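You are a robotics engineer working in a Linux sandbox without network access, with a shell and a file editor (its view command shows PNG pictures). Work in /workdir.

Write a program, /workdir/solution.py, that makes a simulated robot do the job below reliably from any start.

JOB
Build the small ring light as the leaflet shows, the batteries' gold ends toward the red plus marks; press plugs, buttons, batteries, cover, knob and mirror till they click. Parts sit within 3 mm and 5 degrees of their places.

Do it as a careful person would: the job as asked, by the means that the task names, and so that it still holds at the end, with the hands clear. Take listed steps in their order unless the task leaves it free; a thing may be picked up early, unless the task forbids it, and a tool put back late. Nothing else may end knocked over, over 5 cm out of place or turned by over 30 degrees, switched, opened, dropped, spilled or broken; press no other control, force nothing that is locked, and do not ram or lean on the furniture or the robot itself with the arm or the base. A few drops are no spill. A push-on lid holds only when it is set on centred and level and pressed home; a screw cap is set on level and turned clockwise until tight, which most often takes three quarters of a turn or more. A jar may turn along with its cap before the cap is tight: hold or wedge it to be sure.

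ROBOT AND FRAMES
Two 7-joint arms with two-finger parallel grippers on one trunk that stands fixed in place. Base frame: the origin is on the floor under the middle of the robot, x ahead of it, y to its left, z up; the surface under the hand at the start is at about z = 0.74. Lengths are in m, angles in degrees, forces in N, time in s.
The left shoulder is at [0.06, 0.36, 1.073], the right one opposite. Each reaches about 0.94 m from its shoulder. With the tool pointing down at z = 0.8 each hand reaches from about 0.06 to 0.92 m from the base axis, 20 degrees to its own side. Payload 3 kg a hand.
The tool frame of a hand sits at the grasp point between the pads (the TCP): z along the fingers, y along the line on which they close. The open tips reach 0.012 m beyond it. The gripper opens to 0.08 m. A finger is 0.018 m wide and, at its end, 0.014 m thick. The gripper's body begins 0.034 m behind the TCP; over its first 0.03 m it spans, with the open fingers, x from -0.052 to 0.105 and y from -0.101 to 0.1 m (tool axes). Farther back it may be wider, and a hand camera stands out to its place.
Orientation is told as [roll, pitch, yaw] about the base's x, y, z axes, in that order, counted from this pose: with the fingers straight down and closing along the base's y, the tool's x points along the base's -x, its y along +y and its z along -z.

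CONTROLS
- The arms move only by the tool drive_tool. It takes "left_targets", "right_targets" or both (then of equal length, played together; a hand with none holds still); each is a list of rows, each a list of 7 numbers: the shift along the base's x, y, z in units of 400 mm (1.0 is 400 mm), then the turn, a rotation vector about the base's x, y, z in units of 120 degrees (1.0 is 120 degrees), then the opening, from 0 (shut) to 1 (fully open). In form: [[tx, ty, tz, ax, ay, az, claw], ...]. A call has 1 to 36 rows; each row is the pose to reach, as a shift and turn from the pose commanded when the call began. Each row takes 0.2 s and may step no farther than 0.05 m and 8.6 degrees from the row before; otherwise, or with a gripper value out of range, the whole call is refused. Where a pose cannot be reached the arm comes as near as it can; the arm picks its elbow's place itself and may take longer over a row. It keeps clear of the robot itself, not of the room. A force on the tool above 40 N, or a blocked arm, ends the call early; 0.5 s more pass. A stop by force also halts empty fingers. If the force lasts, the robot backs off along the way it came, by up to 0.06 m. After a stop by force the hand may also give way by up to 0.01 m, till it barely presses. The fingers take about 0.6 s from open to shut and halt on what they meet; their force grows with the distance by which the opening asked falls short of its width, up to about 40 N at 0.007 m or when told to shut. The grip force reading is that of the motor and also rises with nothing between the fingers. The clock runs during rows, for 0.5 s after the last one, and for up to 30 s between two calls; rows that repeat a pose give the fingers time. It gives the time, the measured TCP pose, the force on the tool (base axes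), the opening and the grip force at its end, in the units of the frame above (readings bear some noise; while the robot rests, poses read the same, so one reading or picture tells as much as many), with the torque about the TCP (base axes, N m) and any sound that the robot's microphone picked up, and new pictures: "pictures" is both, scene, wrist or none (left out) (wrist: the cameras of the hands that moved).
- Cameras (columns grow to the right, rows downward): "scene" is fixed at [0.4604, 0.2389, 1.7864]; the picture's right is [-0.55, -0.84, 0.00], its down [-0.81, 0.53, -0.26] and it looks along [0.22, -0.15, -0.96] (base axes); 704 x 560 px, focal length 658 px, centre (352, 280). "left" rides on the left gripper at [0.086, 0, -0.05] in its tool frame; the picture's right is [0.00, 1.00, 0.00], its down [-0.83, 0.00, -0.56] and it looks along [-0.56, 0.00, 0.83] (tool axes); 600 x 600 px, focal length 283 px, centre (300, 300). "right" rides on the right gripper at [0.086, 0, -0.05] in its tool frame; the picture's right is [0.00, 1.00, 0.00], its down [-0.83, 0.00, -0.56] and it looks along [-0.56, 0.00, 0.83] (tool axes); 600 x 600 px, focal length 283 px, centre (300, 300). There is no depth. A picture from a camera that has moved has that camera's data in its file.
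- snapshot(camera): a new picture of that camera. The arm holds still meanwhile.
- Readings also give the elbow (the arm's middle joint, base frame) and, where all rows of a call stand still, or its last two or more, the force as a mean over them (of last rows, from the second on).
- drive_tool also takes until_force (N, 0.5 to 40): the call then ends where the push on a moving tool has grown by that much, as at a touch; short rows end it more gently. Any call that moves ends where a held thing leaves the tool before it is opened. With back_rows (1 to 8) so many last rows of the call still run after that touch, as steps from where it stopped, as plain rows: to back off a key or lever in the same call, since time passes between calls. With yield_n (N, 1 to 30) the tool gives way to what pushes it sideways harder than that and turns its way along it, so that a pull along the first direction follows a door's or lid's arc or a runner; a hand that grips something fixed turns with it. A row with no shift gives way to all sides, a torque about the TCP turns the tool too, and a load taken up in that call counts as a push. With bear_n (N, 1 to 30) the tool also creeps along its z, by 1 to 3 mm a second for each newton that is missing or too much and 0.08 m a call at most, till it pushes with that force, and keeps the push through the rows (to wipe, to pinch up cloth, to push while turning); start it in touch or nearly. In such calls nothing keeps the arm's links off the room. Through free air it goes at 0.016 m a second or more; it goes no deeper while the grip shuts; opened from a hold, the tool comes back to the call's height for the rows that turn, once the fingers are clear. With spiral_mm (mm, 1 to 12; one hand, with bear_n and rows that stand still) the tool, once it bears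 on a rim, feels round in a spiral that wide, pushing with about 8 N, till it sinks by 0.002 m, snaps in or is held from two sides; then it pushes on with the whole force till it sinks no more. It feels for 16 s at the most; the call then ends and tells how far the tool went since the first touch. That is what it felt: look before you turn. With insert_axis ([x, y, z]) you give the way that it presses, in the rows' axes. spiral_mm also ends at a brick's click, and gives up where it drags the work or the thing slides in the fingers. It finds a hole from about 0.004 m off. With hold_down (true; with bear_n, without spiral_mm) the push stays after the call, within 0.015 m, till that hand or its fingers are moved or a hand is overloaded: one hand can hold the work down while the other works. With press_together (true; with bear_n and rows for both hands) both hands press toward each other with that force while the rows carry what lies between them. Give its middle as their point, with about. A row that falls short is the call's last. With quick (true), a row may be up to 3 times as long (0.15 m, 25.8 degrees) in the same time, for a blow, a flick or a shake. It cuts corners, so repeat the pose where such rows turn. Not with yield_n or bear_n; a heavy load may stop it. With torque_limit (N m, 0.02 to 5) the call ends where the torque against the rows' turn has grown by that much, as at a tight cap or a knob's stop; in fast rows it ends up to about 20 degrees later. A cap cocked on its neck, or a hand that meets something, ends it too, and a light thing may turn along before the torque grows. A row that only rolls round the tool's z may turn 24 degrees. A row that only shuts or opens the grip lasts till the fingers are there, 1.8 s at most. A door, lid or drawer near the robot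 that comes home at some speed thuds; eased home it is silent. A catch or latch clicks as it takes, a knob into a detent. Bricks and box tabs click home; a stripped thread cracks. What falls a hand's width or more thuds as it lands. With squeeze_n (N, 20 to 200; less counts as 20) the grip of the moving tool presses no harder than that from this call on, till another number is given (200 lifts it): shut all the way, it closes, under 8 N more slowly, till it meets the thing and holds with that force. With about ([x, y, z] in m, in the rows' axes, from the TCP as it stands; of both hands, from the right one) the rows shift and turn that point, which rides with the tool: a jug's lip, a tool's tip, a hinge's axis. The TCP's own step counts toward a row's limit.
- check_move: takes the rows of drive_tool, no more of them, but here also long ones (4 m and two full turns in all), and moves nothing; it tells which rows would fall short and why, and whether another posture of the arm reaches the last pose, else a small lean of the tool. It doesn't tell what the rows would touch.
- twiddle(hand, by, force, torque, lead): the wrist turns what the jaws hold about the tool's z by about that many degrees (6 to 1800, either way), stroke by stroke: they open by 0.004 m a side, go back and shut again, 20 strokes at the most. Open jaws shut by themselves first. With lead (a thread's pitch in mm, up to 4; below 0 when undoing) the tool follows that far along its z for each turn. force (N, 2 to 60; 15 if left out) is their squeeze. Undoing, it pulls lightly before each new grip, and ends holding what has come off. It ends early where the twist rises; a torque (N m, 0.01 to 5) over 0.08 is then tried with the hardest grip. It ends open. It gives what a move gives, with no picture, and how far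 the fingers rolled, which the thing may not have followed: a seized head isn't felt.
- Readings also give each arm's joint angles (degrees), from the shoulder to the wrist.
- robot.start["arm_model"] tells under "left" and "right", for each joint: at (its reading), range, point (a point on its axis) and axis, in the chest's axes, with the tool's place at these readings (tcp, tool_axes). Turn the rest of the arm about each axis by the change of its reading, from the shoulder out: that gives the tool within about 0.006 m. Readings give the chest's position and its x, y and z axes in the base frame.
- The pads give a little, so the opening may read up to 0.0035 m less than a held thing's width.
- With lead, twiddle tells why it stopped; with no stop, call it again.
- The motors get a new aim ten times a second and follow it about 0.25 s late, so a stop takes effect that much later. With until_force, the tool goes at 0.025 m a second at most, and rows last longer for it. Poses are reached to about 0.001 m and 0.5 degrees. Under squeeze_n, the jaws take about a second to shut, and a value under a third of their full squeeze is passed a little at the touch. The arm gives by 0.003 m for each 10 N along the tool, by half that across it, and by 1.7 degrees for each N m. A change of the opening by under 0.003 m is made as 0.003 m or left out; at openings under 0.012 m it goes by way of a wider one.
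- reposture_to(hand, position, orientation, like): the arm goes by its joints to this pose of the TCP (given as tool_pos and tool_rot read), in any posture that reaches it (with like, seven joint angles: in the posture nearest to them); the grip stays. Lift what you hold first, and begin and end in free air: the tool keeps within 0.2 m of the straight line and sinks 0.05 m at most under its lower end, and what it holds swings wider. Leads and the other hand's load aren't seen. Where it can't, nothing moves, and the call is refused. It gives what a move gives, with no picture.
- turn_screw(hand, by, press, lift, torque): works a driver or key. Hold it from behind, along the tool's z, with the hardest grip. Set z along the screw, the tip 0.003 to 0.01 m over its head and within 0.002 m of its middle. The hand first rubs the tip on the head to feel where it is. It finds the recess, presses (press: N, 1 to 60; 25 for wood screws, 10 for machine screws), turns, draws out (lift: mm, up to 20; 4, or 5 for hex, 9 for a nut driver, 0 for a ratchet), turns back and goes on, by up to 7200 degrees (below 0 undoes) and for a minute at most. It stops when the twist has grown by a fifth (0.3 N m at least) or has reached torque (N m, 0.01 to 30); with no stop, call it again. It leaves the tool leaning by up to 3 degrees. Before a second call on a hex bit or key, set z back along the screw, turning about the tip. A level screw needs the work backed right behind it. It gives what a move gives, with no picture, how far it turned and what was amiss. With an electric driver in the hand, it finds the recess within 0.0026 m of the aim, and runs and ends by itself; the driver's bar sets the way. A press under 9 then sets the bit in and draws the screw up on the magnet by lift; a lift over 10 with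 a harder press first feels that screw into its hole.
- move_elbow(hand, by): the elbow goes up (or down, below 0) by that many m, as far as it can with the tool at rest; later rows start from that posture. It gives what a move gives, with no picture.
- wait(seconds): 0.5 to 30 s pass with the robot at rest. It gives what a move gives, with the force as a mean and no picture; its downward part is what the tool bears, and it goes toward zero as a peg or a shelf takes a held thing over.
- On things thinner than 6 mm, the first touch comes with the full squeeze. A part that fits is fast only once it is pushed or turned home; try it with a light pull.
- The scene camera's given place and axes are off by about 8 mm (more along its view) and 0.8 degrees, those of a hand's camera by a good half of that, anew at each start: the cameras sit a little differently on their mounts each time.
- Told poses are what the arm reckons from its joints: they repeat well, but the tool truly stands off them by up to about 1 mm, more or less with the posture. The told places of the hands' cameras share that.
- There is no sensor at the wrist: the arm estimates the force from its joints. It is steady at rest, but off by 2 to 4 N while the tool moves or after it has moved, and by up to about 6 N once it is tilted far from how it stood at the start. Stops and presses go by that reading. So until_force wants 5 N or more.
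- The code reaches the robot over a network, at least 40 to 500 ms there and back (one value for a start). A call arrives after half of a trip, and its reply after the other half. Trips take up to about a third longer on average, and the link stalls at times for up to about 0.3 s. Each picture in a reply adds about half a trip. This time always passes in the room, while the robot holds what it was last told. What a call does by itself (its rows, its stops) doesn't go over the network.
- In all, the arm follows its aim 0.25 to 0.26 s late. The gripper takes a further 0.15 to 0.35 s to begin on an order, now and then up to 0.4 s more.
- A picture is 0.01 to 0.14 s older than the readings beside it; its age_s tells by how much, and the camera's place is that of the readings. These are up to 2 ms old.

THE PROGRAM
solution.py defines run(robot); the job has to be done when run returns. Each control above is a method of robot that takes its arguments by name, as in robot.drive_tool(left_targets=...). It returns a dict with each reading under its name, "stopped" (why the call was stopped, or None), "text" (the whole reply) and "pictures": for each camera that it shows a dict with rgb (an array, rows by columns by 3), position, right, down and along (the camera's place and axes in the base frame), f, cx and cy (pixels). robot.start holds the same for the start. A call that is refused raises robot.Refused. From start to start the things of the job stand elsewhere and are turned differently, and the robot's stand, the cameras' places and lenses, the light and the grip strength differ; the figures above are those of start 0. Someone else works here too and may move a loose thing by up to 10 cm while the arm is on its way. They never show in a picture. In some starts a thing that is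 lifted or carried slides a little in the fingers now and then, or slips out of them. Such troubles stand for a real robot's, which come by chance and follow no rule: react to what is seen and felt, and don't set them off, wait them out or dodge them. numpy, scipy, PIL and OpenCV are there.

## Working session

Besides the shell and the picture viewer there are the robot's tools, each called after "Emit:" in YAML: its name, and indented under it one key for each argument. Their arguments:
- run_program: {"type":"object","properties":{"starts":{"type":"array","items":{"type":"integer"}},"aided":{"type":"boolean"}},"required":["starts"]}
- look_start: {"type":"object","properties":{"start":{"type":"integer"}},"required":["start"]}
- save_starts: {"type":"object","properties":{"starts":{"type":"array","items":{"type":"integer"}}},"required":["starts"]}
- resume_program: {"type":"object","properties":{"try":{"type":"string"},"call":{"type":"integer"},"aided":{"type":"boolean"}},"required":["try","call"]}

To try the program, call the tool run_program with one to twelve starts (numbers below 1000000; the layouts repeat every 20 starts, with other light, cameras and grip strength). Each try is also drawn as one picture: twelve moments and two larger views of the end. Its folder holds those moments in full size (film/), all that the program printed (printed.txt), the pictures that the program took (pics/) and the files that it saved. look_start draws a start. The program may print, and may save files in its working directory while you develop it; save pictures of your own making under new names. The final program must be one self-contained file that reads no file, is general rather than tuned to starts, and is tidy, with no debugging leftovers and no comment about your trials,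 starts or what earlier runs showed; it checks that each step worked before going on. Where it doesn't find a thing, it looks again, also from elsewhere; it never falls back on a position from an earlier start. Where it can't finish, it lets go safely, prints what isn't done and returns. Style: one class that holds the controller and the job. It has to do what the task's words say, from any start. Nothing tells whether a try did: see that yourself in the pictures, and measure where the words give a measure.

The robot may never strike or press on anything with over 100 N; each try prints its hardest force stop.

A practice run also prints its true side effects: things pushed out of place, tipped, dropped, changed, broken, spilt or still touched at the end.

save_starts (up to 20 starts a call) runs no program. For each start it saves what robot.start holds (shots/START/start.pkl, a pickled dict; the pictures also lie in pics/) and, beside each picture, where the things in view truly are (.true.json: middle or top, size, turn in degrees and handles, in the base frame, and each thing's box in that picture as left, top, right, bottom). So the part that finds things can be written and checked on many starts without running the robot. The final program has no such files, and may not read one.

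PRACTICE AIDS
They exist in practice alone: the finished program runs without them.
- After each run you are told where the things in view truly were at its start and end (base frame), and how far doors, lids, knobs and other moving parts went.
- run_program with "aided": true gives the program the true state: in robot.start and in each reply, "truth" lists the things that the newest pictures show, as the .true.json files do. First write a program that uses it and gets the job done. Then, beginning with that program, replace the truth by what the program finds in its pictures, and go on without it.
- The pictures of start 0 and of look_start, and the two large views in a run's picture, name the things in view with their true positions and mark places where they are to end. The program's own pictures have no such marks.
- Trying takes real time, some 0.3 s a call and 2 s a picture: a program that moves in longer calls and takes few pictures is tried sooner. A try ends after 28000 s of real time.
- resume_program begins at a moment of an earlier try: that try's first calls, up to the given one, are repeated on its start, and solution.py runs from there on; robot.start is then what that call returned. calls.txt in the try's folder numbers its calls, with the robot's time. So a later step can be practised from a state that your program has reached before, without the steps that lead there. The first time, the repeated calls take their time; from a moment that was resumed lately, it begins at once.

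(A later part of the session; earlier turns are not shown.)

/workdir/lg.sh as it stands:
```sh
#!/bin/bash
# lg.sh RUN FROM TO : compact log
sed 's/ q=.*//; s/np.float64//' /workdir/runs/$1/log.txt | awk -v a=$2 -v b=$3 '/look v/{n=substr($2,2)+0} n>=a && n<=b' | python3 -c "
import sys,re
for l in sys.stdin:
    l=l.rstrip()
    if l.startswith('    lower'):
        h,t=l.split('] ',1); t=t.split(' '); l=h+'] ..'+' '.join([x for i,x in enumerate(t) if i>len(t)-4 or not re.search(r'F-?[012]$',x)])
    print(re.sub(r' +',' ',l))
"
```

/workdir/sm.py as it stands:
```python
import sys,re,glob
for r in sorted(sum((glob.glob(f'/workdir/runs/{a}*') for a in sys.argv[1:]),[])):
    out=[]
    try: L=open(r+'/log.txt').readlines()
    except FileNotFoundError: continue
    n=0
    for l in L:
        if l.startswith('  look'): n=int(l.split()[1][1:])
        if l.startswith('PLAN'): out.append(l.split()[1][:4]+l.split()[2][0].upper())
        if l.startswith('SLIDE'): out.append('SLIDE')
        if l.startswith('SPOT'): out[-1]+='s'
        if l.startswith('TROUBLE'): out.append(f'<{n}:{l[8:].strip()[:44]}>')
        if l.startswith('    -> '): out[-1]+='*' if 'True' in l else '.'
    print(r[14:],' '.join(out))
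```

Emit:
run_program:
  starts: [74,75,79,67,62,65,66,69,70,76,77,78]

```text
start 74: the program ran to its end; ended at 737 s after 538 calls; force stops 0; side effects: none; picture: runs/017_start74/film.png
truly, at the start (base frame, m): ring light housing middle [0.639, 0.036, 0.753], turned 75.0 degrees; curved lamp board middle [0.73, 0.385, 0.757], turned -98.0 degrees; curved diffuser middle [0.719, -0.281, 0.75], turned -86.0 degrees; curved lamp board middle [0.673, 0.393, 0.757], turned -98.0 degrees; curved diffuser middle [0.661, -0.285, 0.75], turned -86.0 degrees; curved lamp board middle [0.615, 0.401, 0.757], turned -98.0 degrees; curved diffuser middle [0.603, -0.289, 0.75], turned -86.0 degrees; link plug middle [0.714, 0.256, 0.748], turned -98.0 degrees; lock button middle [0.712, -0.152, 0.749], turned -86.0 degrees; link plug middle [0.663, 0.263, 0.748], turned -98.0 degrees; lock button middle [0.657, -0.155, 0.749], turned -86.0 degrees; link plug middle [0.611, 0.27, 0.748], turned -98.0 degrees; lock button middle [0.602, -0.159, 0.749], turned -86.0 degrees; blue battery middle [0.544, 0.444, 0.755], turned -98.0 degrees; blue battery middle [0.533, 0.36, 0.755], turned -98.0 degrees; battery cover middle [0.538, -0.327, 0.749], turned -86.0 degrees
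truly, at the end (base frame, m): ring light housing middle [0.633, 0.035, 0.753], turned 76.0 degrees; curved diffuser middle [0.573, 0.099, 0.754], turned 16.0 degrees; curved diffuser middle [0.551, 0.008, 0.754], turned 136.0 degrees; curved diffuser middle [0.64, 0.034, 0.754], turned -104.0 degrees; link plug middle [0.524, 0.063, 0.752], turned -97.0 degrees; lock button middle [0.606, -0.017, 0.766], turned -56.0 degrees; lock button middle [0.634, 0.094, 0.766], turned -56.0 degrees; link plug middle [0.634, 0.094, 0.752], turned -37.0 degrees; lock button middle [0.524, 0.063, 0.766], turned -55.0 degrees; blue battery middle [0.688, 0.022, 0.757], turned 76.0 degrees; blue battery middle [0.705, 0.017, 0.757], turned 75.0 degrees; battery cover middle [0.697, 0.019, 0.764], turned -104.0 degrees; dimmer knob middle [0.739, 0.008, 0.757], turned -96.0 degrees; small round mirror middle [0.588, 0.047, 0.757], turned -55.0 degrees; left ring light part tray middle [0.633, 0.356, 0.746], turned -98.0 degrees; right ring light part tray middle [0.623, -0.246, 0.746], turned -86.0 degrees
The ring light is built.

start 75: the program ran to its end; ended at 677 s after 524 calls; force stops 0; side effects: none; picture: runs/017_start75/film.png
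truly, at the start (base frame, m): ring light housing middle [0.584, 0.001, 0.753], turned -89.0 degrees; curved lamp board middle [0.674, 0.367, 0.757], turned -82.0 degrees; curved diffuser middle [0.685, -0.301, 0.75], turned -93.0 degrees; curved lamp board middle [0.616, 0.359, 0.757], turned -82.0 degrees; curved diffuser middle [0.627, -0.298, 0.75], turned -93.0 degrees; curved lamp board middle [0.559, 0.352, 0.757], turned -82.0 degrees; curved diffuser middle [0.569, -0.296, 0.75], turned -93.0 degrees; link plug middle [0.693, 0.238, 0.748], turned -82.0 degrees; lock button middle [0.693, -0.172, 0.749], turned -93.0 degrees; link plug middle [0.641, 0.231, 0.748], turned -82.0 degrees; lock button middle [0.638, -0.169, 0.749], turned -93.0 degrees; link plug middle [0.59, 0.225, 0.748], turned -82.0 degrees; lock button middle [0.583, -0.166, 0.749], turned -93.0 degrees; blue battery middle [0.479, 0.374, 0.755], turned -82.0 degrees; blue battery middle [0.49, 0.29, 0.755], turned -82.0 degrees; battery cover middle [0.5, -0.325, 0.749], turned -93.0 degrees
truly, at the end (base frame, m): ring light housing middle [0.577, 0.002, 0.753], turned -90.0 degrees; curved diffuser middle [0.65, 0.048, 0.754], turned -30.0 degrees; curved lamp board middle [0.65, -0.046, 0.75], turned -150.0 degrees; curved diffuser middle [0.568, 0.002, 0.754], turned 89.0 degrees; curved diffuser middle [0.65, -0.045, 0.754], turned -150.0 degrees; link plug middle [0.689, 0.001, 0.752], turned -68.0 degrees; lock button middle [0.59, -0.055, 0.766], turned -78.0 degrees; link plug middle [0.59, -0.055, 0.752], turned 172.0 degrees; lock button middle [0.59, 0.059, 0.766], turned -77.0 degrees; lock button middle [0.689, 0.001, 0.766], turned -78.0 degrees; blue battery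 middle [0.502, 0.002, 0.757], turned -90.0 degrees; battery cover middle [0.511, 0.002, 0.764], turned -90.0 degrees; dimmer knob middle [0.467, 0.002, 0.757], turned -68.0 degrees; small round mirror middle [0.623, 0.002, 0.757], turned -78.0 degrees; left ring light part tray middle [0.587, 0.313, 0.746], turned -82.0 degrees; right ring light part tray middle [0.594, -0.255, 0.746], turned -93.0 degrees
The ring light is built.

start 79: the program ran to its end; ended at 738 s after 535 calls; force stops 0; side effects: none; picture: runs/017_start79/film.png
truly, at the start (base frame, m): ring light housing middle [0.598, 0.101, 0.753], turned 77.0 degrees; curved lamp board middle [0.667, 0.431, 0.757], turned -88.0 degrees; curved diffuser middle [0.678, -0.284, 0.75], turned -86.0 degrees; curved lamp board middle [0.609, 0.43, 0.757], turned -88.0 degrees; curved diffuser middle [0.62, -0.287, 0.75], turned -86.0 degrees; curved lamp board middle [0.551, 0.428, 0.757], turned -88.0 degrees; curved diffuser middle [0.562, -0.291, 0.75], turned -86.0 degrees; link plug middle [0.673, 0.302, 0.748], turned -88.0 degrees; lock button middle [0.672, -0.154, 0.749], turned -86.0 degrees; link plug middle [0.621, 0.3, 0.748], turned -88.0 degrees; lock button middle [0.617, -0.157, 0.749], turned -86.0 degrees; link plug middle [0.569, 0.299, 0.748], turned -88.0 degrees; lock button middle [0.562, -0.161, 0.749], turned -86.0 degrees; blue battery middle [0.474, 0.459, 0.755], turned -88.0 degrees; blue battery middle [0.477, 0.374, 0.755], turned -88.0 degrees; battery cover middle [0.497, -0.328, 0.749], turned -86.0 degrees
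truly, at the end (base frame, m): ring light housing middle [0.594, 0.101, 0.753], turned 78.0 degrees; curved diffuser middle [0.532, 0.162, 0.754], turned 18.0 degrees; curved diffuser middle [0.512, 0.07, 0.754], turned 138.0 degrees; curved lamp board middle [0.601, 0.098, 0.75], turned -102.0 degrees; curved diffuser middle [0.601, 0.099, 0.754], turned -102.0 degrees; lock button middle [0.484, 0.125, 0.766], turned -54.0 degrees; lock button middle [0.593, 0.159, 0.766], turned -54.0 degrees; lock button middle [0.568, 0.048, 0.766], turned -54.0 degrees; blue battery middle [0.649, 0.089, 0.757], turned 77.0 degrees; blue battery middle [0.667, 0.085, 0.757], turned 78.0 degrees; battery cover middle [0.658, 0.087, 0.764], turned -102.0 degrees; dimmer knob middle [0.701, 0.077, 0.757], turned -85.0 degrees; small round mirror middle [0.548, 0.111, 0.757], turned -53.0 degrees; left ring light part tray middle [0.575, 0.387, 0.746], turned -88.0 degrees; right ring light part tray middle [0.583, -0.248, 0.746], turned -86.0 degrees
The ring light is built.

start 67: the program ran to its end; ended at 786 s after 582 calls; force stops 0; side effects: none; picture: runs/017_start67/film.png
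truly, at the start (base frame, m): ring light housing middle [0.758, -0.039, 0.753], turned 97.0 degrees; curved lamp board middle [0.846, 0.295, 0.757], turned -106.0 degrees; curved diffuser middle [0.836, -0.387, 0.75], turned -95.0 degrees; curved lamp board middle [0.79, 0.311, 0.757], turned -106.0 degrees; curved diffuser middle [0.778, -0.382, 0.75], turned -95.0 degrees; curved lamp board middle [0.734, 0.327, 0.757], turned -106.0 degrees; curved diffuser middle [0.72, -0.377, 0.75], turned -95.0 degrees; link plug middle [0.811, 0.17, 0.748], turned -106.0 degrees; lock button middle [0.849, -0.257, 0.749], turned -95.0 degrees; link plug middle [0.761, 0.184, 0.748], turned -106.0 degrees; lock button middle [0.794, -0.253, 0.749], turned -95.0 degrees; link plug middle [0.712, 0.198, 0.748], turned -106.0 degrees; lock button middle [0.739, -0.248, 0.749], turned -95.0 degrees; blue battery middle [0.67, 0.38, 0.755], turned -106.0 degrees; blue battery middle [0.647, 0.298, 0.755], turned -106.0 degrees; battery cover middle [0.651, -0.405, 0.749], turned -95.0 degrees
truly, at the end (base frame, m): ring light housing middle [0.676, 0.008, 0.753], turned 121.0 degrees; curved diffuser middle [0.589, 0.01, 0.754], turned 61.0 degrees; curved diffuser middle [0.637, -0.07, 0.754], turned -179.0 degrees; curved diffuser middle [0.682, 0.012, 0.754], turned -59.0 degrees; lock button middle [0.634, 0.05, 0.766], turned -49.0 degrees; link plug middle [0.579, -0.05, 0.752], turned -59.0 degrees; lock button middle [0.694, -0.048, 0.766], turned -79.0 degrees; lock button middle [0.579, -0.05, 0.766], turned -78.0 degrees; blue battery middle [0.739, 0.046, 0.757], turned 121.0 degrees; blue battery middle [0.724, 0.037, 0.757], turned 120.0 degrees; battery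 cover middle [0.732, 0.042, 0.764], turned -59.0 degrees; dimmer knob middle [0.769, 0.064, 0.757], turned -61.0 degrees; small round mirror middle [0.636, -0.016, 0.757], turned -64.0 degrees; right ring light part tray middle [0.747, -0.337, 0.746], turned -95.0 degrees; left ring light part tray middle [0.745, 0.28, 0.746], turned -106.0 degrees
The ring light is built.

start 62: the program ran to its end; ended at 693 s after 536 calls; force stops 0; side effects: none; picture: runs/017_start62/film.png
truly, at the start (base frame, m): ring light housing middle [0.668, 0.068, 0.753], turned -96.0 degrees; curved lamp board middle [0.722, 0.378, 0.757], turned -92.0 degrees; curved diffuser middle [0.725, -0.277, 0.75], turned -97.0 degrees; curved lamp board middle [0.664, 0.38, 0.757], turned -92.0 degrees; curved diffuser middle [0.668, -0.27, 0.75], turned -97.0 degrees; curved lamp board middle [0.607, 0.383, 0.757], turned -92.0 degrees; curved diffuser middle [0.61, -0.264, 0.75], turned -97.0 degrees; link plug middle [0.719, 0.248, 0.748], turned -92.0 degrees; lock button middle [0.743, -0.149, 0.749], turned -97.0 degrees; link plug middle [0.667, 0.25, 0.748], turned -92.0 degrees; lock button middle [0.688, -0.142, 0.749], turned -97.0 degrees; link plug middle [0.615, 0.252, 0.748], turned -92.0 degrees; lock button middle [0.634, -0.135, 0.749], turned -97.0 degrees; blue battery middle [0.532, 0.419, 0.755], turned -92.0 degrees; blue battery middle [0.528, 0.334, 0.755], turned -92.0 degrees; battery cover middle [0.54, -0.288, 0.749], turned -97.0 degrees
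truly, at the end (base frame, m): ring light housing middle [0.6, 0.035, 0.753], turned -96.0 degrees; curved diffuser middle [0.678, 0.074, 0.754], turned -37.0 degrees; curved diffuser middle [0.592, 0.036, 0.754], turned 83.0 degrees; curved diffuser middle [0.667, -0.02, 0.754], turned -156.0 degrees; link plug middle [0.712, 0.022, 0.752], turned -78.0 degrees; lock button middle [0.62, 0.09, 0.766], turned -59.0 degrees; lock button middle [0.712, 0.022, 0.766], turned -88.0 degrees; link plug middle [0.607, -0.024, 0.752], turned -21.0 degrees; lock button middle [0.607, -0.024, 0.766], turned -88.0 degrees; blue battery middle [0.526, 0.043, 0.757], turned -96.0 degrees; battery cover middle [0.535, 0.042, 0.764], turned -96.0 degrees; dimmer knob middle [0.491, 0.047, 0.757], turned -84.0 degrees; small round mirror middle [0.646, 0.029, 0.757], turned -88.0 degrees; left ring light part tray middle [0.627, 0.34, 0.746], turned -92.0 degrees; right ring light part tray middle [0.638, -0.225, 0.746], turned -97.0 degrees
The ring light is built.

start 65: the program ran to its end; ended at 709 s after 528 calls; force stops 0; side effects: none; picture: runs/017_start65/film.png
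truly, at the start (base frame, m): ring light housing middle [0.534, 0.06, 0.753], turned -85.0 degrees; curved lamp board middle [0.604, 0.36, 0.757], turned -88.0 degrees; curved diffuser middle [0.609, -0.343, 0.75], turned -96.0 degrees; curved lamp board middle [0.546, 0.358, 0.757], turned -88.0 degrees; curved diffuser middle [0.551, -0.336, 0.75], turned -96.0 degrees; curved lamp board middle [0.488, 0.356, 0.757], turned -88.0 degrees; curved diffuser middle [0.494, -0.33, 0.75], turned -96.0 degrees; link plug middle [0.611, 0.23, 0.748], turned -88.0 degrees; lock button middle [0.625, -0.214, 0.749], turned -96.0 degrees; link plug middle [0.559, 0.228, 0.748], turned -88.0 degrees; lock button middle [0.57, -0.208, 0.749], turned -96.0 degrees; link plug middle [0.507, 0.227, 0.748], turned -88.0 degrees; lock button middle [0.515, -0.202, 0.749], turned -96.0 degrees; blue battery middle [0.411, 0.386, 0.755], turned -88.0 degrees; blue battery middle [0.414, 0.301, 0.755], turned -88.0 degrees; battery cover middle [0.423, -0.356, 0.749], turned -96.0 degrees
truly, at the end (base frame, m): ring light housing middle [0.529, 0.06, 0.753], turned -85.0 degrees; curved diffuser middle [0.599, 0.113, 0.754], turned -25.0 degrees; curved diffuser middle [0.522, 0.06, 0.754], turned 95.0 degrees; curved diffuser middle [0.606, 0.019, 0.754], turned -145.0 degrees; link plug middle [0.538, 0.118, 0.752], turned -125.0 degrees; lock button middle [0.548, 0.004, 0.766], turned -77.0 degrees; link plug middle [0.548, 0.004, 0.752], turned 176.0 degrees; lock button middle [0.538, 0.118, 0.766], turned -76.0 degrees; link plug middle [0.642, 0.069, 0.752], turned -66.0 degrees; lock button middle [0.642, 0.069, 0.766], turned -106.0 degrees; blue battery middle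 [0.455, 0.054, 0.757], turned -85.0 degrees; battery cover middle [0.464, 0.055, 0.764], turned -85.0 degrees; dimmer knob middle [0.42, 0.051, 0.757], turned -69.0 degrees; small round mirror middle [0.576, 0.064, 0.757], turned -76.0 degrees; left ring light part tray middle [0.514, 0.315, 0.746], turned -88.0 degrees; right ring light part tray middle [0.521, -0.291, 0.746], turned -96.0 degrees
The ring light is built.

start 66: the program ran to its end; ended at 973 s after 604 calls; force stops 0; side effects: none; picture: runs/017_start66/film.png
truly, at the start (base frame, m): ring light housing middle [0.732, 0.196, 0.753], turned -98.0 degrees; curved lamp board middle [0.796, 0.503, 0.757], turned -104.0 degrees; curved diffuser middle [0.787, -0.108, 0.75], turned -90.0 degrees; curved lamp board middle [0.74, 0.518, 0.757], turned -104.0 degrees; curved diffuser middle [0.729, -0.108, 0.75], turned -90.0 degrees; curved lamp board middle [0.684, 0.532, 0.757], turned -104.0 degrees; curved diffuser middle [0.671, -0.107, 0.75], turned -90.0 degrees; link plug middle [0.766, 0.377, 0.748], turned -104.0 degrees; lock button middle [0.789, 0.022, 0.749], turned -90.0 degrees; link plug middle [0.715, 0.39, 0.748], turned -104.0 degrees; lock button middle [0.734, 0.022, 0.749], turned -90.0 degrees; link plug middle [0.665, 0.403, 0.748], turned -104.0 degrees; lock button middle [0.679, 0.022, 0.749], turned -90.0 degrees; blue battery middle [0.618, 0.583, 0.755], turned -104.0 degrees; blue battery middle [0.597, 0.501, 0.755], turned -104.0 degrees; battery cover middle [0.603, -0.14, 0.749], turned -90.0 degrees
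truly, at the end (base frame, m): ring light housing middle [0.697, 0.199, 0.753], turned -97.0 degrees; curved diffuser middle [0.69, 0.2, 0.754], turned 83.0 degrees; curved diffuser middle [0.764, 0.144, 0.754], turned -157.0 degrees; curved diffuser middle [0.776, 0.237, 0.754], turned -37.0 degrees; link plug middle [0.703, 0.141, 0.752], turned -56.0 degrees; lock button middle [0.808, 0.186, 0.766], turned -67.0 degrees; link plug middle [0.808, 0.186, 0.753], turned -116.0 degrees; lock button middle [0.717, 0.254, 0.766], turned -67.0 degrees; link plug middle [0.717, 0.254, 0.752], turned -173.0 degrees; lock button middle [0.703, 0.141, 0.766], turned -67.0 degrees; blue battery middle [0.623, 0.208, 0.757], turned -97.0 degrees; blue battery middle [0.641, 0.206, 0.757], turned -97.0 degrees; battery cover middle [0.632, 0.207, 0.764], turned -97.0 degrees; dimmer knob middle [0.588, 0.213, 0.757], turned -111.0 degrees; small round mirror middle [0.743, 0.194, 0.757], turned -68.0 degrees; left ring light part tray middle [0.696, 0.486, 0.746], turned -104.0 degrees
The ring light is built.

start 69: the program ran to its end; ended at 991 s after 613 calls; force stops 0; side effects: none; picture: runs/017_start69/film.png
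truly, at the start (base frame, m): ring light housing middle [0.697, 0.166, 0.753], turned -91.0 degrees; curved lamp board middle [0.761, 0.477, 0.757], turned -93.0 degrees; curved diffuser middle [0.791, -0.207, 0.75], turned -75.0 degrees; curved lamp board middle [0.703, 0.48, 0.757], turned -93.0 degrees; curved diffuser middle [0.735, -0.223, 0.75], turned -75.0 degrees; curved lamp board middle [0.645, 0.484, 0.757], turned -93.0 degrees; curved diffuser middle [0.679, -0.238, 0.75], turned -75.0 degrees; link plug middle [0.755, 0.347, 0.748], turned -93.0 degrees; lock button middle [0.758, -0.081, 0.749], turned -75.0 degrees; link plug middle [0.703, 0.35, 0.748], turned -93.0 degrees; lock button middle [0.705, -0.096, 0.749], turned -75.0 degrees; link plug middle [0.651, 0.353, 0.748], turned -93.0 degrees; lock button middle [0.652, -0.11, 0.749], turned -75.0 degrees; blue battery middle [0.571, 0.521, 0.755], turned -93.0 degrees; blue battery middle [0.566, 0.436, 0.755], turned -93.0 degrees; battery cover middle [0.623, -0.287, 0.749], turned -75.0 degrees
truly, at the end (base frame, m): ring light housing middle [0.691, 0.167, 0.753], turned -90.0 degrees; curved diffuser middle [0.684, 0.168, 0.754], turned 89.0 degrees; curved diffuser middle [0.765, 0.121, 0.754], turned -150.0 degrees; curved diffuser middle [0.764, 0.214, 0.754], turned -30.0 degrees; link plug middle [0.803, 0.167, 0.753], turned -94.0 degrees; lock button middle [0.803, 0.167, 0.766], turned -29.0 degrees; link plug middle [0.704, 0.224, 0.752], turned -154.0 degrees; lock button middle [0.704, 0.224, 0.766], turned -45.0 degrees; link plug middle [0.704, 0.11, 0.752], turned -33.0 degrees; lock button middle [0.704, 0.11, 0.766], turned -60.0 degrees; blue battery middle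 [0.616, 0.167, 0.757], turned -90.0 degrees; battery cover middle [0.625, 0.167, 0.764], turned -90.0 degrees; dimmer knob middle [0.581, 0.167, 0.757], turned -94.0 degrees; small round mirror middle [0.737, 0.167, 0.757], turned -60.0 degrees; left ring light part tray middle [0.666, 0.44, 0.746], turned -94.0 degrees; right ring light part tray middle [0.69, -0.191, 0.746], turned -75.0 degrees
The ring light is built.

start 70: the program ran to its end; ended at 692 s after 528 calls; force stops 0; side effects: none; picture: runs/017_start70/film.png
truly, at the start (base frame, m): ring light housing middle [0.593, -0.042, 0.753], turned 86.0 degrees; curved lamp board middle [0.621, 0.34, 0.757], turned -93.0 degrees; curved diffuser middle [0.641, -0.349, 0.75], turned -78.0 degrees; curved lamp board middle [0.564, 0.343, 0.757], turned -93.0 degrees; curved diffuser middle [0.585, -0.361, 0.75], turned -78.0 degrees; curved lamp board middle [0.506, 0.347, 0.757], turned -93.0 degrees; curved diffuser middle [0.528, -0.373, 0.75], turned -78.0 degrees; link plug middle [0.616, 0.21, 0.748], turned -93.0 degrees; lock button middle [0.616, -0.221, 0.749], turned -78.0 degrees; link plug middle [0.564, 0.213, 0.748], turned -93.0 degrees; lock button middle [0.562, -0.233, 0.749], turned -78.0 degrees; link plug middle [0.512, 0.216, 0.748], turned -93.0 degrees; lock button middle [0.508, -0.244, 0.749], turned -78.0 degrees; blue battery middle [0.432, 0.384, 0.755], turned -93.0 degrees; blue battery middle [0.427, 0.299, 0.755], turned -93.0 degrees; battery cover middle [0.469, -0.42, 0.749], turned -78.0 degrees
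truly, at the end (base frame, m): ring light housing middle [0.586, -0.041, 0.753], turned 86.0 degrees; curved diffuser middle [0.51, -0.083, 0.754], turned 146.0 degrees; curved diffuser middle [0.594, -0.042, 0.754], turned -95.0 degrees; curved diffuser middle [0.517, 0.01, 0.754], turned 26.0 degrees; lock button middle [0.569, -0.097, 0.766], turned -67.0 degrees; link plug middle [0.577, 0.017, 0.753], turned 2.0 degrees; lock button middle [0.474, -0.033, 0.766], turned -67.0 degrees; lock button middle [0.577, 0.017, 0.766], turned -67.0 degrees; blue battery middle [0.661, -0.047, 0.757], turned 86.0 degrees; blue battery middle [0.643, -0.045, 0.758], turned 86.0 degrees; battery cover middle [0.652, -0.046, 0.764], turned -94.0 degrees; dimmer knob middle [0.696, -0.049, 0.757], turned -78.0 degrees; small round mirror middle [0.54, -0.038, 0.757], turned -72.0 degrees; left ring light part tray middle [0.526, 0.304, 0.746], turned -93.0 degrees; right ring light part tray middle [0.541, -0.327, 0.746], turned -78.0 degrees
T: the knob was not where it had been
The ring light is built.

start 76: the program ran to its end; ended at 753 s after 548 calls; force stops 0; side effects: none; picture: runs/017_start76/film.png
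truly, at the start (base frame, m): ring light housing middle [0.733, 0.025, 0.753], turned 95.0 degrees; curved lamp board middle [0.759, 0.376, 0.757], turned -84.0 degrees; curved diffuser middle [0.767, -0.272, 0.75], turned -88.0 degrees; curved lamp board middle [0.701, 0.37, 0.757], turned -84.0 degrees; curved diffuser middle [0.709, -0.274, 0.75], turned -88.0 degrees; curved lamp board middle [0.644, 0.363, 0.757], turned -84.0 degrees; curved diffuser middle [0.652, -0.276, 0.75], turned -88.0 degrees; link plug middle [0.775, 0.247, 0.748], turned -84.0 degrees; lock button middle [0.765, -0.142, 0.749], turned -88.0 degrees; link plug middle [0.724, 0.241, 0.748], turned -84.0 degrees; lock button middle [0.71, -0.144, 0.749], turned -88.0 degrees; link plug middle [0.672, 0.235, 0.748], turned -84.0 degrees; lock button middle [0.655, -0.146, 0.749], turned -88.0 degrees; blue battery middle [0.565, 0.387, 0.755], turned -84.0 degrees; blue battery middle [0.574, 0.303, 0.755], turned -84.0 degrees; battery cover middle [0.586, -0.312, 0.749], turned -88.0 degrees
truly, at the end (base frame, m): ring light housing middle [0.649, 0.024, 0.753], turned 96.0 degrees; curved diffuser middle [0.571, 0.062, 0.754], turned 37.0 degrees; curved diffuser middle [0.656, 0.025, 0.754], turned -84.0 degrees; curved lamp board middle [0.57, 0.063, 0.75], turned 36.0 degrees; curved diffuser middle [0.582, -0.031, 0.754], turned 156.0 degrees; lock button middle [0.537, 0.011, 0.766], turned -66.0 degrees; link plug middle [0.629, 0.079, 0.752], turned 178.0 degrees; lock button middle [0.642, -0.034, 0.766], turned -66.0 degrees; lock button middle [0.629, 0.079, 0.766], turned -66.0 degrees; blue battery middle [0.723, 0.032, 0.757], turned 96.0 degrees; blue battery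 middle [0.705, 0.03, 0.757], turned 97.0 degrees; battery cover middle [0.714, 0.031, 0.764], turned -83.0 degrees; dimmer knob middle [0.758, 0.036, 0.757], turned -65.0 degrees; small round mirror middle [0.603, 0.019, 0.757], turned -66.0 degrees; left ring light part tray middle [0.671, 0.324, 0.746], turned -84.0 degrees; right ring light part tray middle [0.673, -0.233, 0.746], turned -88.0 degrees
The ring light is built.

start 77: the program ran to its end; ended at 791 s after 637 calls; force stops 0; side effects: none; picture: runs/017_start77/film.png
truly, at the start (base frame, m): ring light housing middle [0.671, 0.112, 0.753], turned -82.0 degrees; curved lamp board middle [0.78, 0.42, 0.757], turned -92.0 degrees; curved diffuser middle [0.747, -0.224, 0.75], turned -91.0 degrees; curved lamp board middle [0.722, 0.421, 0.757], turned -92.0 degrees; curved diffuser middle [0.689, -0.223, 0.75], turned -91.0 degrees; curved lamp board middle [0.664, 0.423, 0.757], turned -92.0 degrees; curved diffuser middle [0.631, -0.223, 0.75], turned -91.0 degrees; link plug middle [0.778, 0.29, 0.748], turned -92.0 degrees; lock button middle [0.75, -0.094, 0.749], turned -91.0 degrees; link plug middle [0.726, 0.291, 0.748], turned -92.0 degrees; lock button middle [0.695, -0.093, 0.749], turned -91.0 degrees; link plug middle [0.674, 0.293, 0.748], turned -92.0 degrees; lock button middle [0.64, -0.093, 0.749], turned -91.0 degrees; blue battery middle [0.589, 0.458, 0.755], turned -92.0 degrees; blue battery middle [0.587, 0.373, 0.755], turned -92.0 degrees; battery cover middle [0.563, -0.255, 0.749], turned -91.0 degrees
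truly, at the end (base frame, m): ring light housing middle [0.666, 0.115, 0.753], turned -83.0 degrees; curved diffuser middle [0.733, 0.169, 0.754], turned -23.0 degrees; curved diffuser middle [0.659, 0.114, 0.754], turned 96.0 degrees; curved diffuser middle [0.744, 0.078, 0.754], turned -143.0 degrees; link plug middle [0.686, 0.059, 0.753], turned 155.0 degrees; lock button middle [0.686, 0.059, 0.766], turned -68.0 degrees; link plug middle [0.672, 0.173, 0.753], turned -147.0 degrees; lock button middle [0.672, 0.173, 0.766], turned -83.0 degrees; link plug middle [0.777, 0.128, 0.753], turned -85.0 degrees; lock button middle [0.777, 0.128, 0.766], turned -69.0 degrees; blue battery middle [0.592, 0.106, 0.757], turned -83.0 degrees; battery cover middle [0.601, 0.107, 0.764], turned -83.0 degrees; dimmer knob middle [0.557, 0.102, 0.757], turned -85.0 degrees; small round mirror middle [0.712, 0.12, 0.757], turned -69.0 degrees; left ring light part tray middle [0.686, 0.381, 0.746], turned -92.0 degrees; right ring light part tray middle [0.654, -0.181, 0.746], turned -91.0 degrees
T: the diffuser does not go into its seat
The ring light is built.

start 78: the program ran to its end; ended at 709 s after 546 calls; force stops 0; side effects: none; picture: runs/017_start78/film.png
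truly, at the start (base frame, m): ring light housing middle [0.591, 0.178, 0.753], turned -84.0 degrees; curved lamp board middle [0.693, 0.492, 0.757], turned -90.0 degrees; curved diffuser middle [0.661, -0.134, 0.75], turned -90.0 degrees; curved lamp board middle [0.635, 0.493, 0.757], turned -90.0 degrees; curved diffuser middle [0.603, -0.134, 0.75], turned -90.0 degrees; curved lamp board middle [0.577, 0.493, 0.757], turned -90.0 degrees; curved diffuser middle [0.545, -0.135, 0.75], turned -90.0 degrees; link plug middle [0.694, 0.362, 0.748], turned -90.0 degrees; lock button middle [0.662, -0.004, 0.749], turned -90.0 degrees; link plug middle [0.642, 0.363, 0.748], turned -90.0 degrees; lock button middle [0.607, -0.004, 0.749], turned -90.0 degrees; link plug middle [0.59, 0.363, 0.748], turned -90.0 degrees; lock button middle [0.552, -0.004, 0.749], turned -90.0 degrees; blue battery middle [0.501, 0.526, 0.755], turned -90.0 degrees; blue battery middle [0.501, 0.441, 0.755], turned -90.0 degrees; battery cover middle [0.478, -0.168, 0.749], turned -90.0 degrees
truly, at the end (base frame, m): ring light housing middle [0.585, 0.178, 0.753], turned -83.0 degrees; curved diffuser middle [0.577, 0.177, 0.754], turned 97.0 degrees; curved diffuser middle [0.663, 0.14, 0.754], turned -143.0 degrees; curved diffuser middle [0.653, 0.233, 0.754], turned -24.0 degrees; lock button middle [0.591, 0.237, 0.766], turned -65.0 degrees; link plug middle [0.591, 0.237, 0.752], turned -144.0 degrees; lock button middle [0.697, 0.192, 0.766], turned -83.0 degrees; link plug middle [0.697, 0.192, 0.752], turned -83.0 degrees; lock button middle [0.605, 0.123, 0.766], turned -83.0 degrees; blue battery middle [0.511, 0.169, 0.757], turned -83.0 degrees; battery cover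 middle [0.52, 0.17, 0.764], turned -83.0 degrees; dimmer knob middle [0.476, 0.165, 0.757], turned -83.0 degrees; small round mirror middle [0.631, 0.184, 0.757], turned -68.0 degrees; left ring light part tray middle [0.599, 0.451, 0.746], turned -90.0 degrees; right ring light part tray middle [0.568, -0.092, 0.746], turned -90.0 degrees
T: the fingers closed to 0.0 mm instead of 21.1 mm
T: the button was not where it had been
The ring light is built.
```

```bash
cd /workdir; python3 sm.py 017; grep -n "TROUBLE" runs/017_start7[78]/log.txt
```

```text
017_start62 SLIDE boarL. boarL. boarL. plugL* plugL* plugL* diffR. diffR. diffR. buttR* buttR* buttR* battL* battL.* mirrR* knobL* coveR*
017_start65 boarL. boarL. boarL. plugL* plugL* plugL* diffR. diffR. diffR. buttR* buttR* buttR* battL* battL.* mirrR* knobL* coveR*
017_start66 SLIDE boarL. boarL. boarL. plugL* plugL* plugL* diffL. diffRs. diffL. diffRs. diffL. buttL* buttL* buttLs. buttL* battL* battL.* mirrL* knobL...* coveL*
017_start67 SLIDE boarL. boarL. boarLs. boarL. plugL* plugL* plugL* diffR. diffR. diffR. buttR* buttR* buttRs. buttL* battL* battL.* mirrR* knobL* coveR*
017_start69 boarL. boarL. boarL. plugL* plugL* plugL* diffRs. diffL. diffRs. diffL. diffRs. diffL. buttL* buttL* buttRs. buttL.* battL* battL.* mirrL* knobL* coveR*
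017_start70 boarL. boarL. boarL. plugL* plugL* plugL* diffR. diffR. diffR. buttR* buttR* buttR* battL* battL.* mirrR* knobL <67:the knob was not where it had been advance>p> knobL* coveR*
017_start74 boarL. boarL. boarL. plugL* plugL* plugL* diffR. diffR. diffR. buttR* buttR* buttR* battL* battL.* mirrR* knobL* coveR*
017_start75 boarL. boarL. boarL. plugL* plugL* plugL* diffR. diffR. diffR. buttR* buttR* buttR* battL* battL.* mirrR* knobL* coveR*
017_start76 SLIDE boarL. boarL. boarL. plugL* plugL..* plugL* diffR. diffR. diffR. buttR* buttR* buttR* battL* battL.* mirrR* knobL* coveR*
017_start77 boarL. boarL. boarL. plugL* plugL* plugL* diffR. diffRs. diffL....... <45:the diffuser does not go into its seat advan>. diffRs. diffL. buttR* buttL* buttL* battL* battL.* mirrL* knobL..* coveR*
017_start78 boarL. boarL. boarL. plugL* plugL* plugL* diffL. diffL. diffRs. diffL. buttL <52:the fingers closed to 0.0 mm instead of 21.1> buttL* buttL* buttL <60:the button was not where it had been advance> buttL* battL* battL.* mirrL* knobL* coveR*
017_start79 boarL. boarL. boarL.. plugL* plugL* plugL* diffR. diffR. diffR. buttR* buttR* buttL* battL* battL.* mirrR* knobL* coveR*
runs/017_start77/log.txt:150:TROUBLE the diffuser does not go into its seat advance>place
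runs/017_start78/log.txt:160:TROUBLE the fingers closed to 0.0 mm instead of 21.1 mm advance>pick>grasp>grasp
runs/017_start78/log.txt:186:TROUBLE the button was not where it had been advance>pick>track_part
```

```bash
cd /workdir; ./lg.sh 017_start77 40 47; echo; ./lg.sh 017_start78 51 62
```

```text
 look v040 right [588.9 -222.1 802.1 y88.9 s0.3] t=320.6 from pick
 look v041 right [641.7 -222.9 802.5 y88.9 s0.3] t=322.6 from pick
 refit diffuser in track_part [642.7 -222.7 743.6 y-0.5 s0.0] step [-0.15 0.67 -0.02 0. 0. 0.67] sup 0.88
 grasp off [0.02 0.08 0.27] gap 24.6 F [ 2. -1.1 1.5] grip 33.7
SPOT [600.0 0.0 740.3 y-90.0 s0.0] cpu 10.6
 look v042 right [600.3 1.2 802.4 y0.0 s0.2] t=339.4 from set_down
 refit diffuser in track_held [600.1 0.3 783.8 y-90.0 s0.3] step [-0.24 -0. -0.07 -0.24 0.07 -0.04] sup 0.91
 lower [600.2 0.8 758.8 y0.0 s0.3] ..0.1(0.3,0.2)F2 -0.4(-0.4,0.1)F3 -0.3(-0.5,-0.0)F2
 -> (False, (-0.4447559098878173)) gap 24.6
PLAN diffuser left cost 1.0 at [600.0 0.9 758.8 y-0.0 s0.0] makeshift False cpu 0.1
 park right swivel 25 -> 11
 look v043 left [591.9 45.7 802.6 y-0.1 s0.4] t=355.6 from pick
 look v044 left [600.7 0.5 802.9 y-0.1 s0.4] t=357.6 from pick
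 refit diffuser in track_part [599.0 0.3 739.7 y-90.0 s0.0] step [-0.29 -1.02 -0.6 -0. 0. 0.02] sup 0.86
 grasp off [0.42 0.01 1.03] gap 24.6 F [0. 0.7 0.7] grip 34.2
 look v045 left [755.6 67.8 802.3 y37.9 s0.4] t=366.2 from place
 refit diffuser in track_held [755.1 66.4 786.0 y-51.4 s0.5] step [-1.26 0.05 2.24 0.04 -0.24 0.69] sup 0.60
 refit housing in track_housing [715.7 119.6 740.3 y7.5 s0.0] step [-0.19 0.03 0.01 0. -0. -0.3 ] sup 0.82
 lower [756.5 68.7 763.6 y36.8 s0.2] ..3.8(0.0,-0.6)F3 3.5(-0.1,-0.7)F5 3.4(-0.1,-0.7)F7/-2,-1 3.4(-0.1,-0.7)F10/-4,-0 3.8(-0.4,-0.5)F1
 -> (False, (3.3621437681591715)) gap 24.6
 lower [757.4 69.2 763.6 y36.8 s0.2] ..6.2(0.2,-0.3)F6 5.7(0.1,-0.4)F7/-4,1 3.6(-0.3,-0.1)F5 3.6(-0.3,-0.1)F7/-2,1 3.5(-0.3,-0.2)F10/-2,0 3.8(-0.9,0.9)F0
 -> (False, (3.4621437681591942)) gap 24.6
 lower [756.5 69.8 763.6 y36.8 s0.2] ..3.6(0.0,-0.1)F2 3.6(0.1,-0.1)F6/-1,1 3.8(0.0,0.0)F1
 -> (False, (3.562143768159217)) gap 24.6
 lower [755.5 69.2 763.6 y36.8 s0.2] ..3.4(0.6,-0.1)F5 3.4(0.6,-0.1)F6/0,1 3.5(-0.3,-0.1)F1
 -> (False, (3.3621437681591715)) gap 24.6
 lower [755.5 68.1 763.6 y36.8 s0.2] ..3.6(0.3,-0.0)F5 3.6(0.3,-0.0)F7/-2,2 3.8(0.2,0.1)F1
 -> (False, (3.562143768159217)) gap 24.6
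 lower [756.5 67.6 763.6 y36.8 s0.2] ..3.4(-0.3,0.1)F4 3.4(-0.3,0.1)F6 3.3(-0.2,0.1)F8/-2,2 3.3(-0.2,0.1)F11/-4,3 3.5(-0.3,0.2)F1
 -> (False, (3.2621437681591487)) gap 24.6
 lower [757.4 68.1 763.6 y36.8 s0.2] ..6.2(-0.3,-0.1)F5 3.5(-0.1,-0.0)F4 3.4(-0.0,-0.1)F7/-2,1 3.4(-0.0,-0.1)F9/-3,1 3.6(-0.1,-0.0)F2
 -> (False, (3.3621437681591715)) gap 24.6
TROUBLE the diffuser does not go into its seat advance>place
 look v046 left [756.7 68.5 802.6 y36.9 s0.3] t=422.2 from place
 refit diffuser in track_held [756.8 67.6 782.9 y-53.2 s0.2] step [ 0.85 -0.02 -3.48 -0.18 0.15 -0.82] sup 0.77
 refit housing in track_housing [717.0 120.7 740.3 y7.0 s0.0] step [ 1.32 1.09 0.07 0. -0. -0.49] sup 0.88
 lower [756.7 68.9 767.2 y37.2 s0.2] ..0.1(0.3,0.1)F3 0.0(0.0,0.0)F4 0.0(-0.1,0.0)F3
 -> (False, (0.0170280266880809)) gap 24.4
 look v047 left [756.2 68.6 801.9 y37.4 s0.3] t=438.8 from lies_in
 fit housing [716.9 120.4 740.2 y7.0 s0.0] step [-0.12 -0.31 -0.14 0. -0. 0.01] sup 0.86
 fit diffuser [756.6 68.3 747.4 y-52.5 s0.5] step [-0.05 0.68 0.05 0.34 0.38 0.48] sup 0.86
PLAN diffuser right cost 33.9 at [758.1 -225.0 762.2 y88.6 s0.0] makeshift False cpu 0.0
 park left swivel 6 -> 9

 look v051 left [675.7 35.0 802.2 y-29.9 s0.4] t=433.7 from pick
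 look v052 left [661.6 -3.7 802.1 y-29.9 s0.4] t=435.5 from pick
 refit button in track_part [662.0 -3.9 743.8 y0.0 s0.0] step [ 0.31 0.32 0.06 -0. -0. 0. ] sup 0.92
 grasp off [-0.16 -0.03 0.06] gap 0.0 F [-0.4 -1.3 1.1] grip 23.9
TROUBLE the fingers closed to 0.0 mm instead of 21.1 mm advance>pick>grasp>grasp
PLAN button left cost 0.2 at [606.7 -4.0 759.1 y-30.0 s0.0] makeshift False cpu 0.3
 look v053 left [621.7 34.8 801.8 y-29.9 s0.4] t=443.9 from pick
 look v054 left [606.9 -3.5 802.0 y-29.9 s0.4] t=445.7 from pick
 refit button in track_part [607.0 -3.8 744.1 y0.0 s0.0] step [ 0.31 0.18 0.3 -0. -0. 0. ] sup 0.94
 grasp off [ 0.16 -0.28 -0.31] gap 20.9 F [-1.8 0.6 -0.3] grip 31.5
 look v055 left [698.1 190.4 802.2 y-23.7 s0.4] t=454.5 from place
 refit button in track_held [697.9 190.4 787.0 y-23.7 s0.4] step [-0.22 0.02 0.06 0. -0.09 0. ] sup 1.00
 refit housing in track_housing [632.4 183.5 740.2 y6.6 s0.0] step [-0.42 0.05 -0.06 0. -0. 0.21] sup 0.92
 lower [698.2 190.9 776.3 y-23.4 s0.1] ..1.3(0.3,-0.0)F3 1.2(0.4,-0.1)F6 1.1(0.4,-0.1)F8/-4,0 0.1(0.1,0.1)F10/-4,-1*snap 0.1(0.1,0.1)F11/-4,-1 0.1(-0.4,0.6)F2
 -> (True, (0.09607416853850737)) gap 20.9
PLAN button left cost 0.1 at [551.8 -4.4 759.1 y-30.0 s0.0] makeshift False cpu 0.1
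 look v056 left [566.2 35.1 802.3 y-29.5 s0.3] t=471.2 from pick
 look v057 left [551.7 -3.6 802.5 y-29.8 s0.2] t=473.1 from pick
 refit button in track_part [551.8 -4.1 743.9 y0.0 s0.0] step [-0.04 0.3 0.11 -0. -0. 0. ] sup 0.91
 grasp off [0.02 0.67 0.29] gap 20.9 F [-0.7 -0.9 0.9] grip 30.7
 look v058 left [605.8 123.1 802.2 y-23.3 s0.2] t=481.7 from place
 refit button in track_held [606.0 123.0 787.0 y-23.3 s0.3] step [ 0.24 -0.02 0.09 0. -0.08 0. ] sup 1.00
 refit housing in track_housing [632.2 183.7 739.9 y6.6 s0.0] step [-0.27 0.21 -0.36 -0. -0. -0.04] sup 0.91
 lower [605.7 123.2 776.0 y-23.4 s0.1] ..1.4(-0.0,0.1)F7/-3,0 1.2(-0.0,0.1)F9/-4,1 0.6(-0.2,0.2)F11/-5,2*snap 0.6(-0.1,0.1)F15/-5,2 0.6(-0.1,0.1)F2
 -> (True, (0.6337624557236268)) gap 20.9
PLAN button left cost 0.5 at [662.0 -3.9 759.1 y-60.0 s0.0] makeshift False cpu 0.1
 look v059 left [692.5 19.4 802.4 y-60.0 s0.3] t=498.4 from pick
 look v060 left [661.6 -3.5 801.8 y-60.0 s0.3] t=500.4 from pick
 refit button in track_part [662.0 -3.9 743.8 y0.0 s0.0] step [0. 0. 0. 0. 0. 0.] sup 0.00
 find button [593.0 -68.6 743.9 y0.0 s0.0] 1.95
TROUBLE the button was not where it had been advance>pick>track_part
PLAN button left cost 0.9 at [593.0 -68.6 759.2 y-45.0 s0.0] makeshift False cpu 0.1
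 look v061 left [616.9 -36.5 802.0 y-45.1 s0.4] t=503.3 from pick
 look v062 left [592.7 -68.5 802.1 y-45.1 s0.4] t=505.3 from pick
 refit button in track_part [592.8 -68.6 744.0 y0.0 s0.0] step [-0.21 0.02 0.04 -0. -0. -0. ] sup 0.89
 grasp off [-0.31 0.22 0.02] gap 21.1 F [-0.8 -0.6 0.7] grip 31.4
```

```bash
cd /workdir; grep -n "left the tool" runs/*/log.txt | cut -c1-300; f=$(grep -l "left the tool" runs/*/log.txt | head -1); n=$(grep -n "left the tool" $f | head -1 | cut -d: -f1); sed -n "$((n-14)),$((n+25))p" $f | sed 's/ q=.*//' | cut -c1-220
```

```text
runs/011_start11/log.txt:179:TROUBLE the right hand did not arrive: stopped in row 8 (right hand): the held thing left the tool; the commanded pose is now the measured one advance>place>travel>sweep>move>move
PLAN diffuser right cost 7.7 at [657.1 -349.9 761.9 y-86.6 s0.0] makeshift False cpu 0.0
  look v047 right [657.2 -349.9 802.1 y-86.6 s0.3] t=538.0 from pick
    refit diffuser in track_part [655.8 -350.1 743.4 y3.2 s0.0] step [-1.33 -0.19 -0.32  0.   -0.   -0.2 ] sup 0.89
    grasp off [ 0.47  0.45 -0.19] gap 27.8 F [-0.1 -1.2  0.6] grip 26.1
TROUBLE the fingers closed to 27.8 mm instead of 24.8 mm advance>pick>grasp>grasp
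PLAN diffuser right cost 4.7 at [655.8 -350.1 761.9 y-86.8 s0.0] makeshift False cpu 0.1
  look v048 right [656.1 -349.7 802.1 y-86.8 s0.3] t=552.2 from pick
    refit diffuser in track_part [652.9 -350.1 743.2 y5.1 s0.0] step [-2.98  0.16 -0.51  0.   -0.    1.95] sup 0.88
    grasp off [-0.15  0.25  0.39] gap 27.7 F [0.5 0.2 1.2] grip 26.6
TROUBLE the fingers closed to 27.7 mm instead of 24.8 mm advance>pick>grasp>grasp
PLAN diffuser right cost 1.7 at [652.9 -350.1 761.7 y-84.9 s0.0] makeshift False cpu 0.0
  look v049 right [652.6 -349.6 802.1 y-84.7 s0.3] t=566.6 from pick
    refit diffuser in track_part [647.0 -353.1 743.2 y2.1 s0.0] step [-6.13 -2.4  -0.5   0.   -0.   -3.04] sup 0.81
    grasp off [1.24 0.49 3.88] gap 25.0 F [-0.5 -0.9  7.9] grip 26.0
TROUBLE the right hand did not arrive: stopped in row 8 (right hand): the held thing left the tool; the commanded pose is now the measured one advance>place>travel>sweep>move>move
  look v050 right [561.2 -269.1 909.9 y10.1 s0.3] t=577.9 from look_at
    find diffuser [626.2 -271.3 742.4 y34.7 s0.0] 1.85
PLAN diffuser right cost 1.4 at [626.2 -271.3 760.9 y-55.3 s0.0] makeshift False cpu 0.1
  look v051 right [626.3 -271.2 802.3 y-55.3 s0.3] t=583.4 from pick
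    refit diffuser in track_part [624.6 -271.0 743.4 y35.1 s0.0] step [-1.18  1.18 -0.32  0.   -0.    0.39] sup 0.85
    grasp off [1.13 0.74 3.2 ] gap 24.6 F [-0.1 -1.   6.6] grip 26.2
  look v052 right [503.1 -22.0 802.4 y101.5 s0.2] t=595.3 from place
    refit diffuser in track_held [502.6 -22.3 781.0 y-168.5 s0.4] step [-0.24  0.53 -2.95  0.03  0.4   0.03] sup 0.80
    refit housing in track_housing [567.2 -9.4 740.5 y11.5 s0.0] step [-0.25 -0.21  0.37 -0.   -0.    0.18] sup 0.84
    lower [503.0 -22.3 769.0 y101.4 s0.4] 24.0(0.4,0.4)F0 21.5(-0.2,-0.4)F0 20.2(-0.2,-0.3)F1 19.0(-0.1,-0.2)F-0 17.3(0.1,-0.4)F0 15.7(-0.3,0.6)F0 14.5(-0.1,0.1)F0 13.0(-0.2,-0.1)F0 11.3(0.2,0.0)F1 10.1(0.2,-0.3)F-0 8.2(
    -> (False, np.float64(0.0642053333184549)) gap 24.6
  look v053 right [502.2 -22.4 801.7 y101.4 s0.8] t=619.2 from lies_in
    fit diffuser [502.4 -22.4 747.2 y-168.4 s0.6] step [-0.17  0.13 -0.37 -0.3  -0.5   0.17] sup 0.82
PLAN button right cost 0.1 at [591.4 -215.3 758.7 y15.0 s0.0] makeshift False cpu 0.4
  look v054 right [591.4 -215.7 801.9 y14.9 s0.4] t=624.0 from pick
    refit button in track_part [591.4 -215.3 743.7 y0.0 s0.0] step [0. 0. 0. 0. 0. 0.] sup 0.00
    find button [555.9 -226.0 744.1 y0.0 s0.0] 1.77 [607.5 -224.9 742.4 y0.0 s0.0] 1.38
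TROUBLE the button was not where it had been advance>pick>track_part
PLAN button left cost 0.2 at [555.9 -226.0 759.4 y-45.0 s0.0] makeshift False cpu 0.4
  look v055 left [555.7 -225.6 802.0 y-45.0 s0.3] t=632.2 from pick
    refit button in track_part [555.7 -225.7 743.7 y0.0 s0.0] step [-0.2   0.33 -0.04 -0.   -0.   -0.  ] sup 0.94
    grasp off [0.1  0.16 0.22] gap 21.1 F [-2.6  0.6  0.2] grip 26.0
  look v056 left [632.2 4.1 802.1 y-18.8 s0.2] t=641.1 from place
    refit button in track_held [631.9 4.2 786.9 y-18.8 s0.3] step [-0.29 -0.03  0.1   0.01 -0.19 -0.  ] sup 1.00
    refit housing in track_housing [567.0 -9.8 739.8 y11.9 s0.0] step [-0.2  -0.4  -0.36  0.   -0.    0.41] sup 0.91
```

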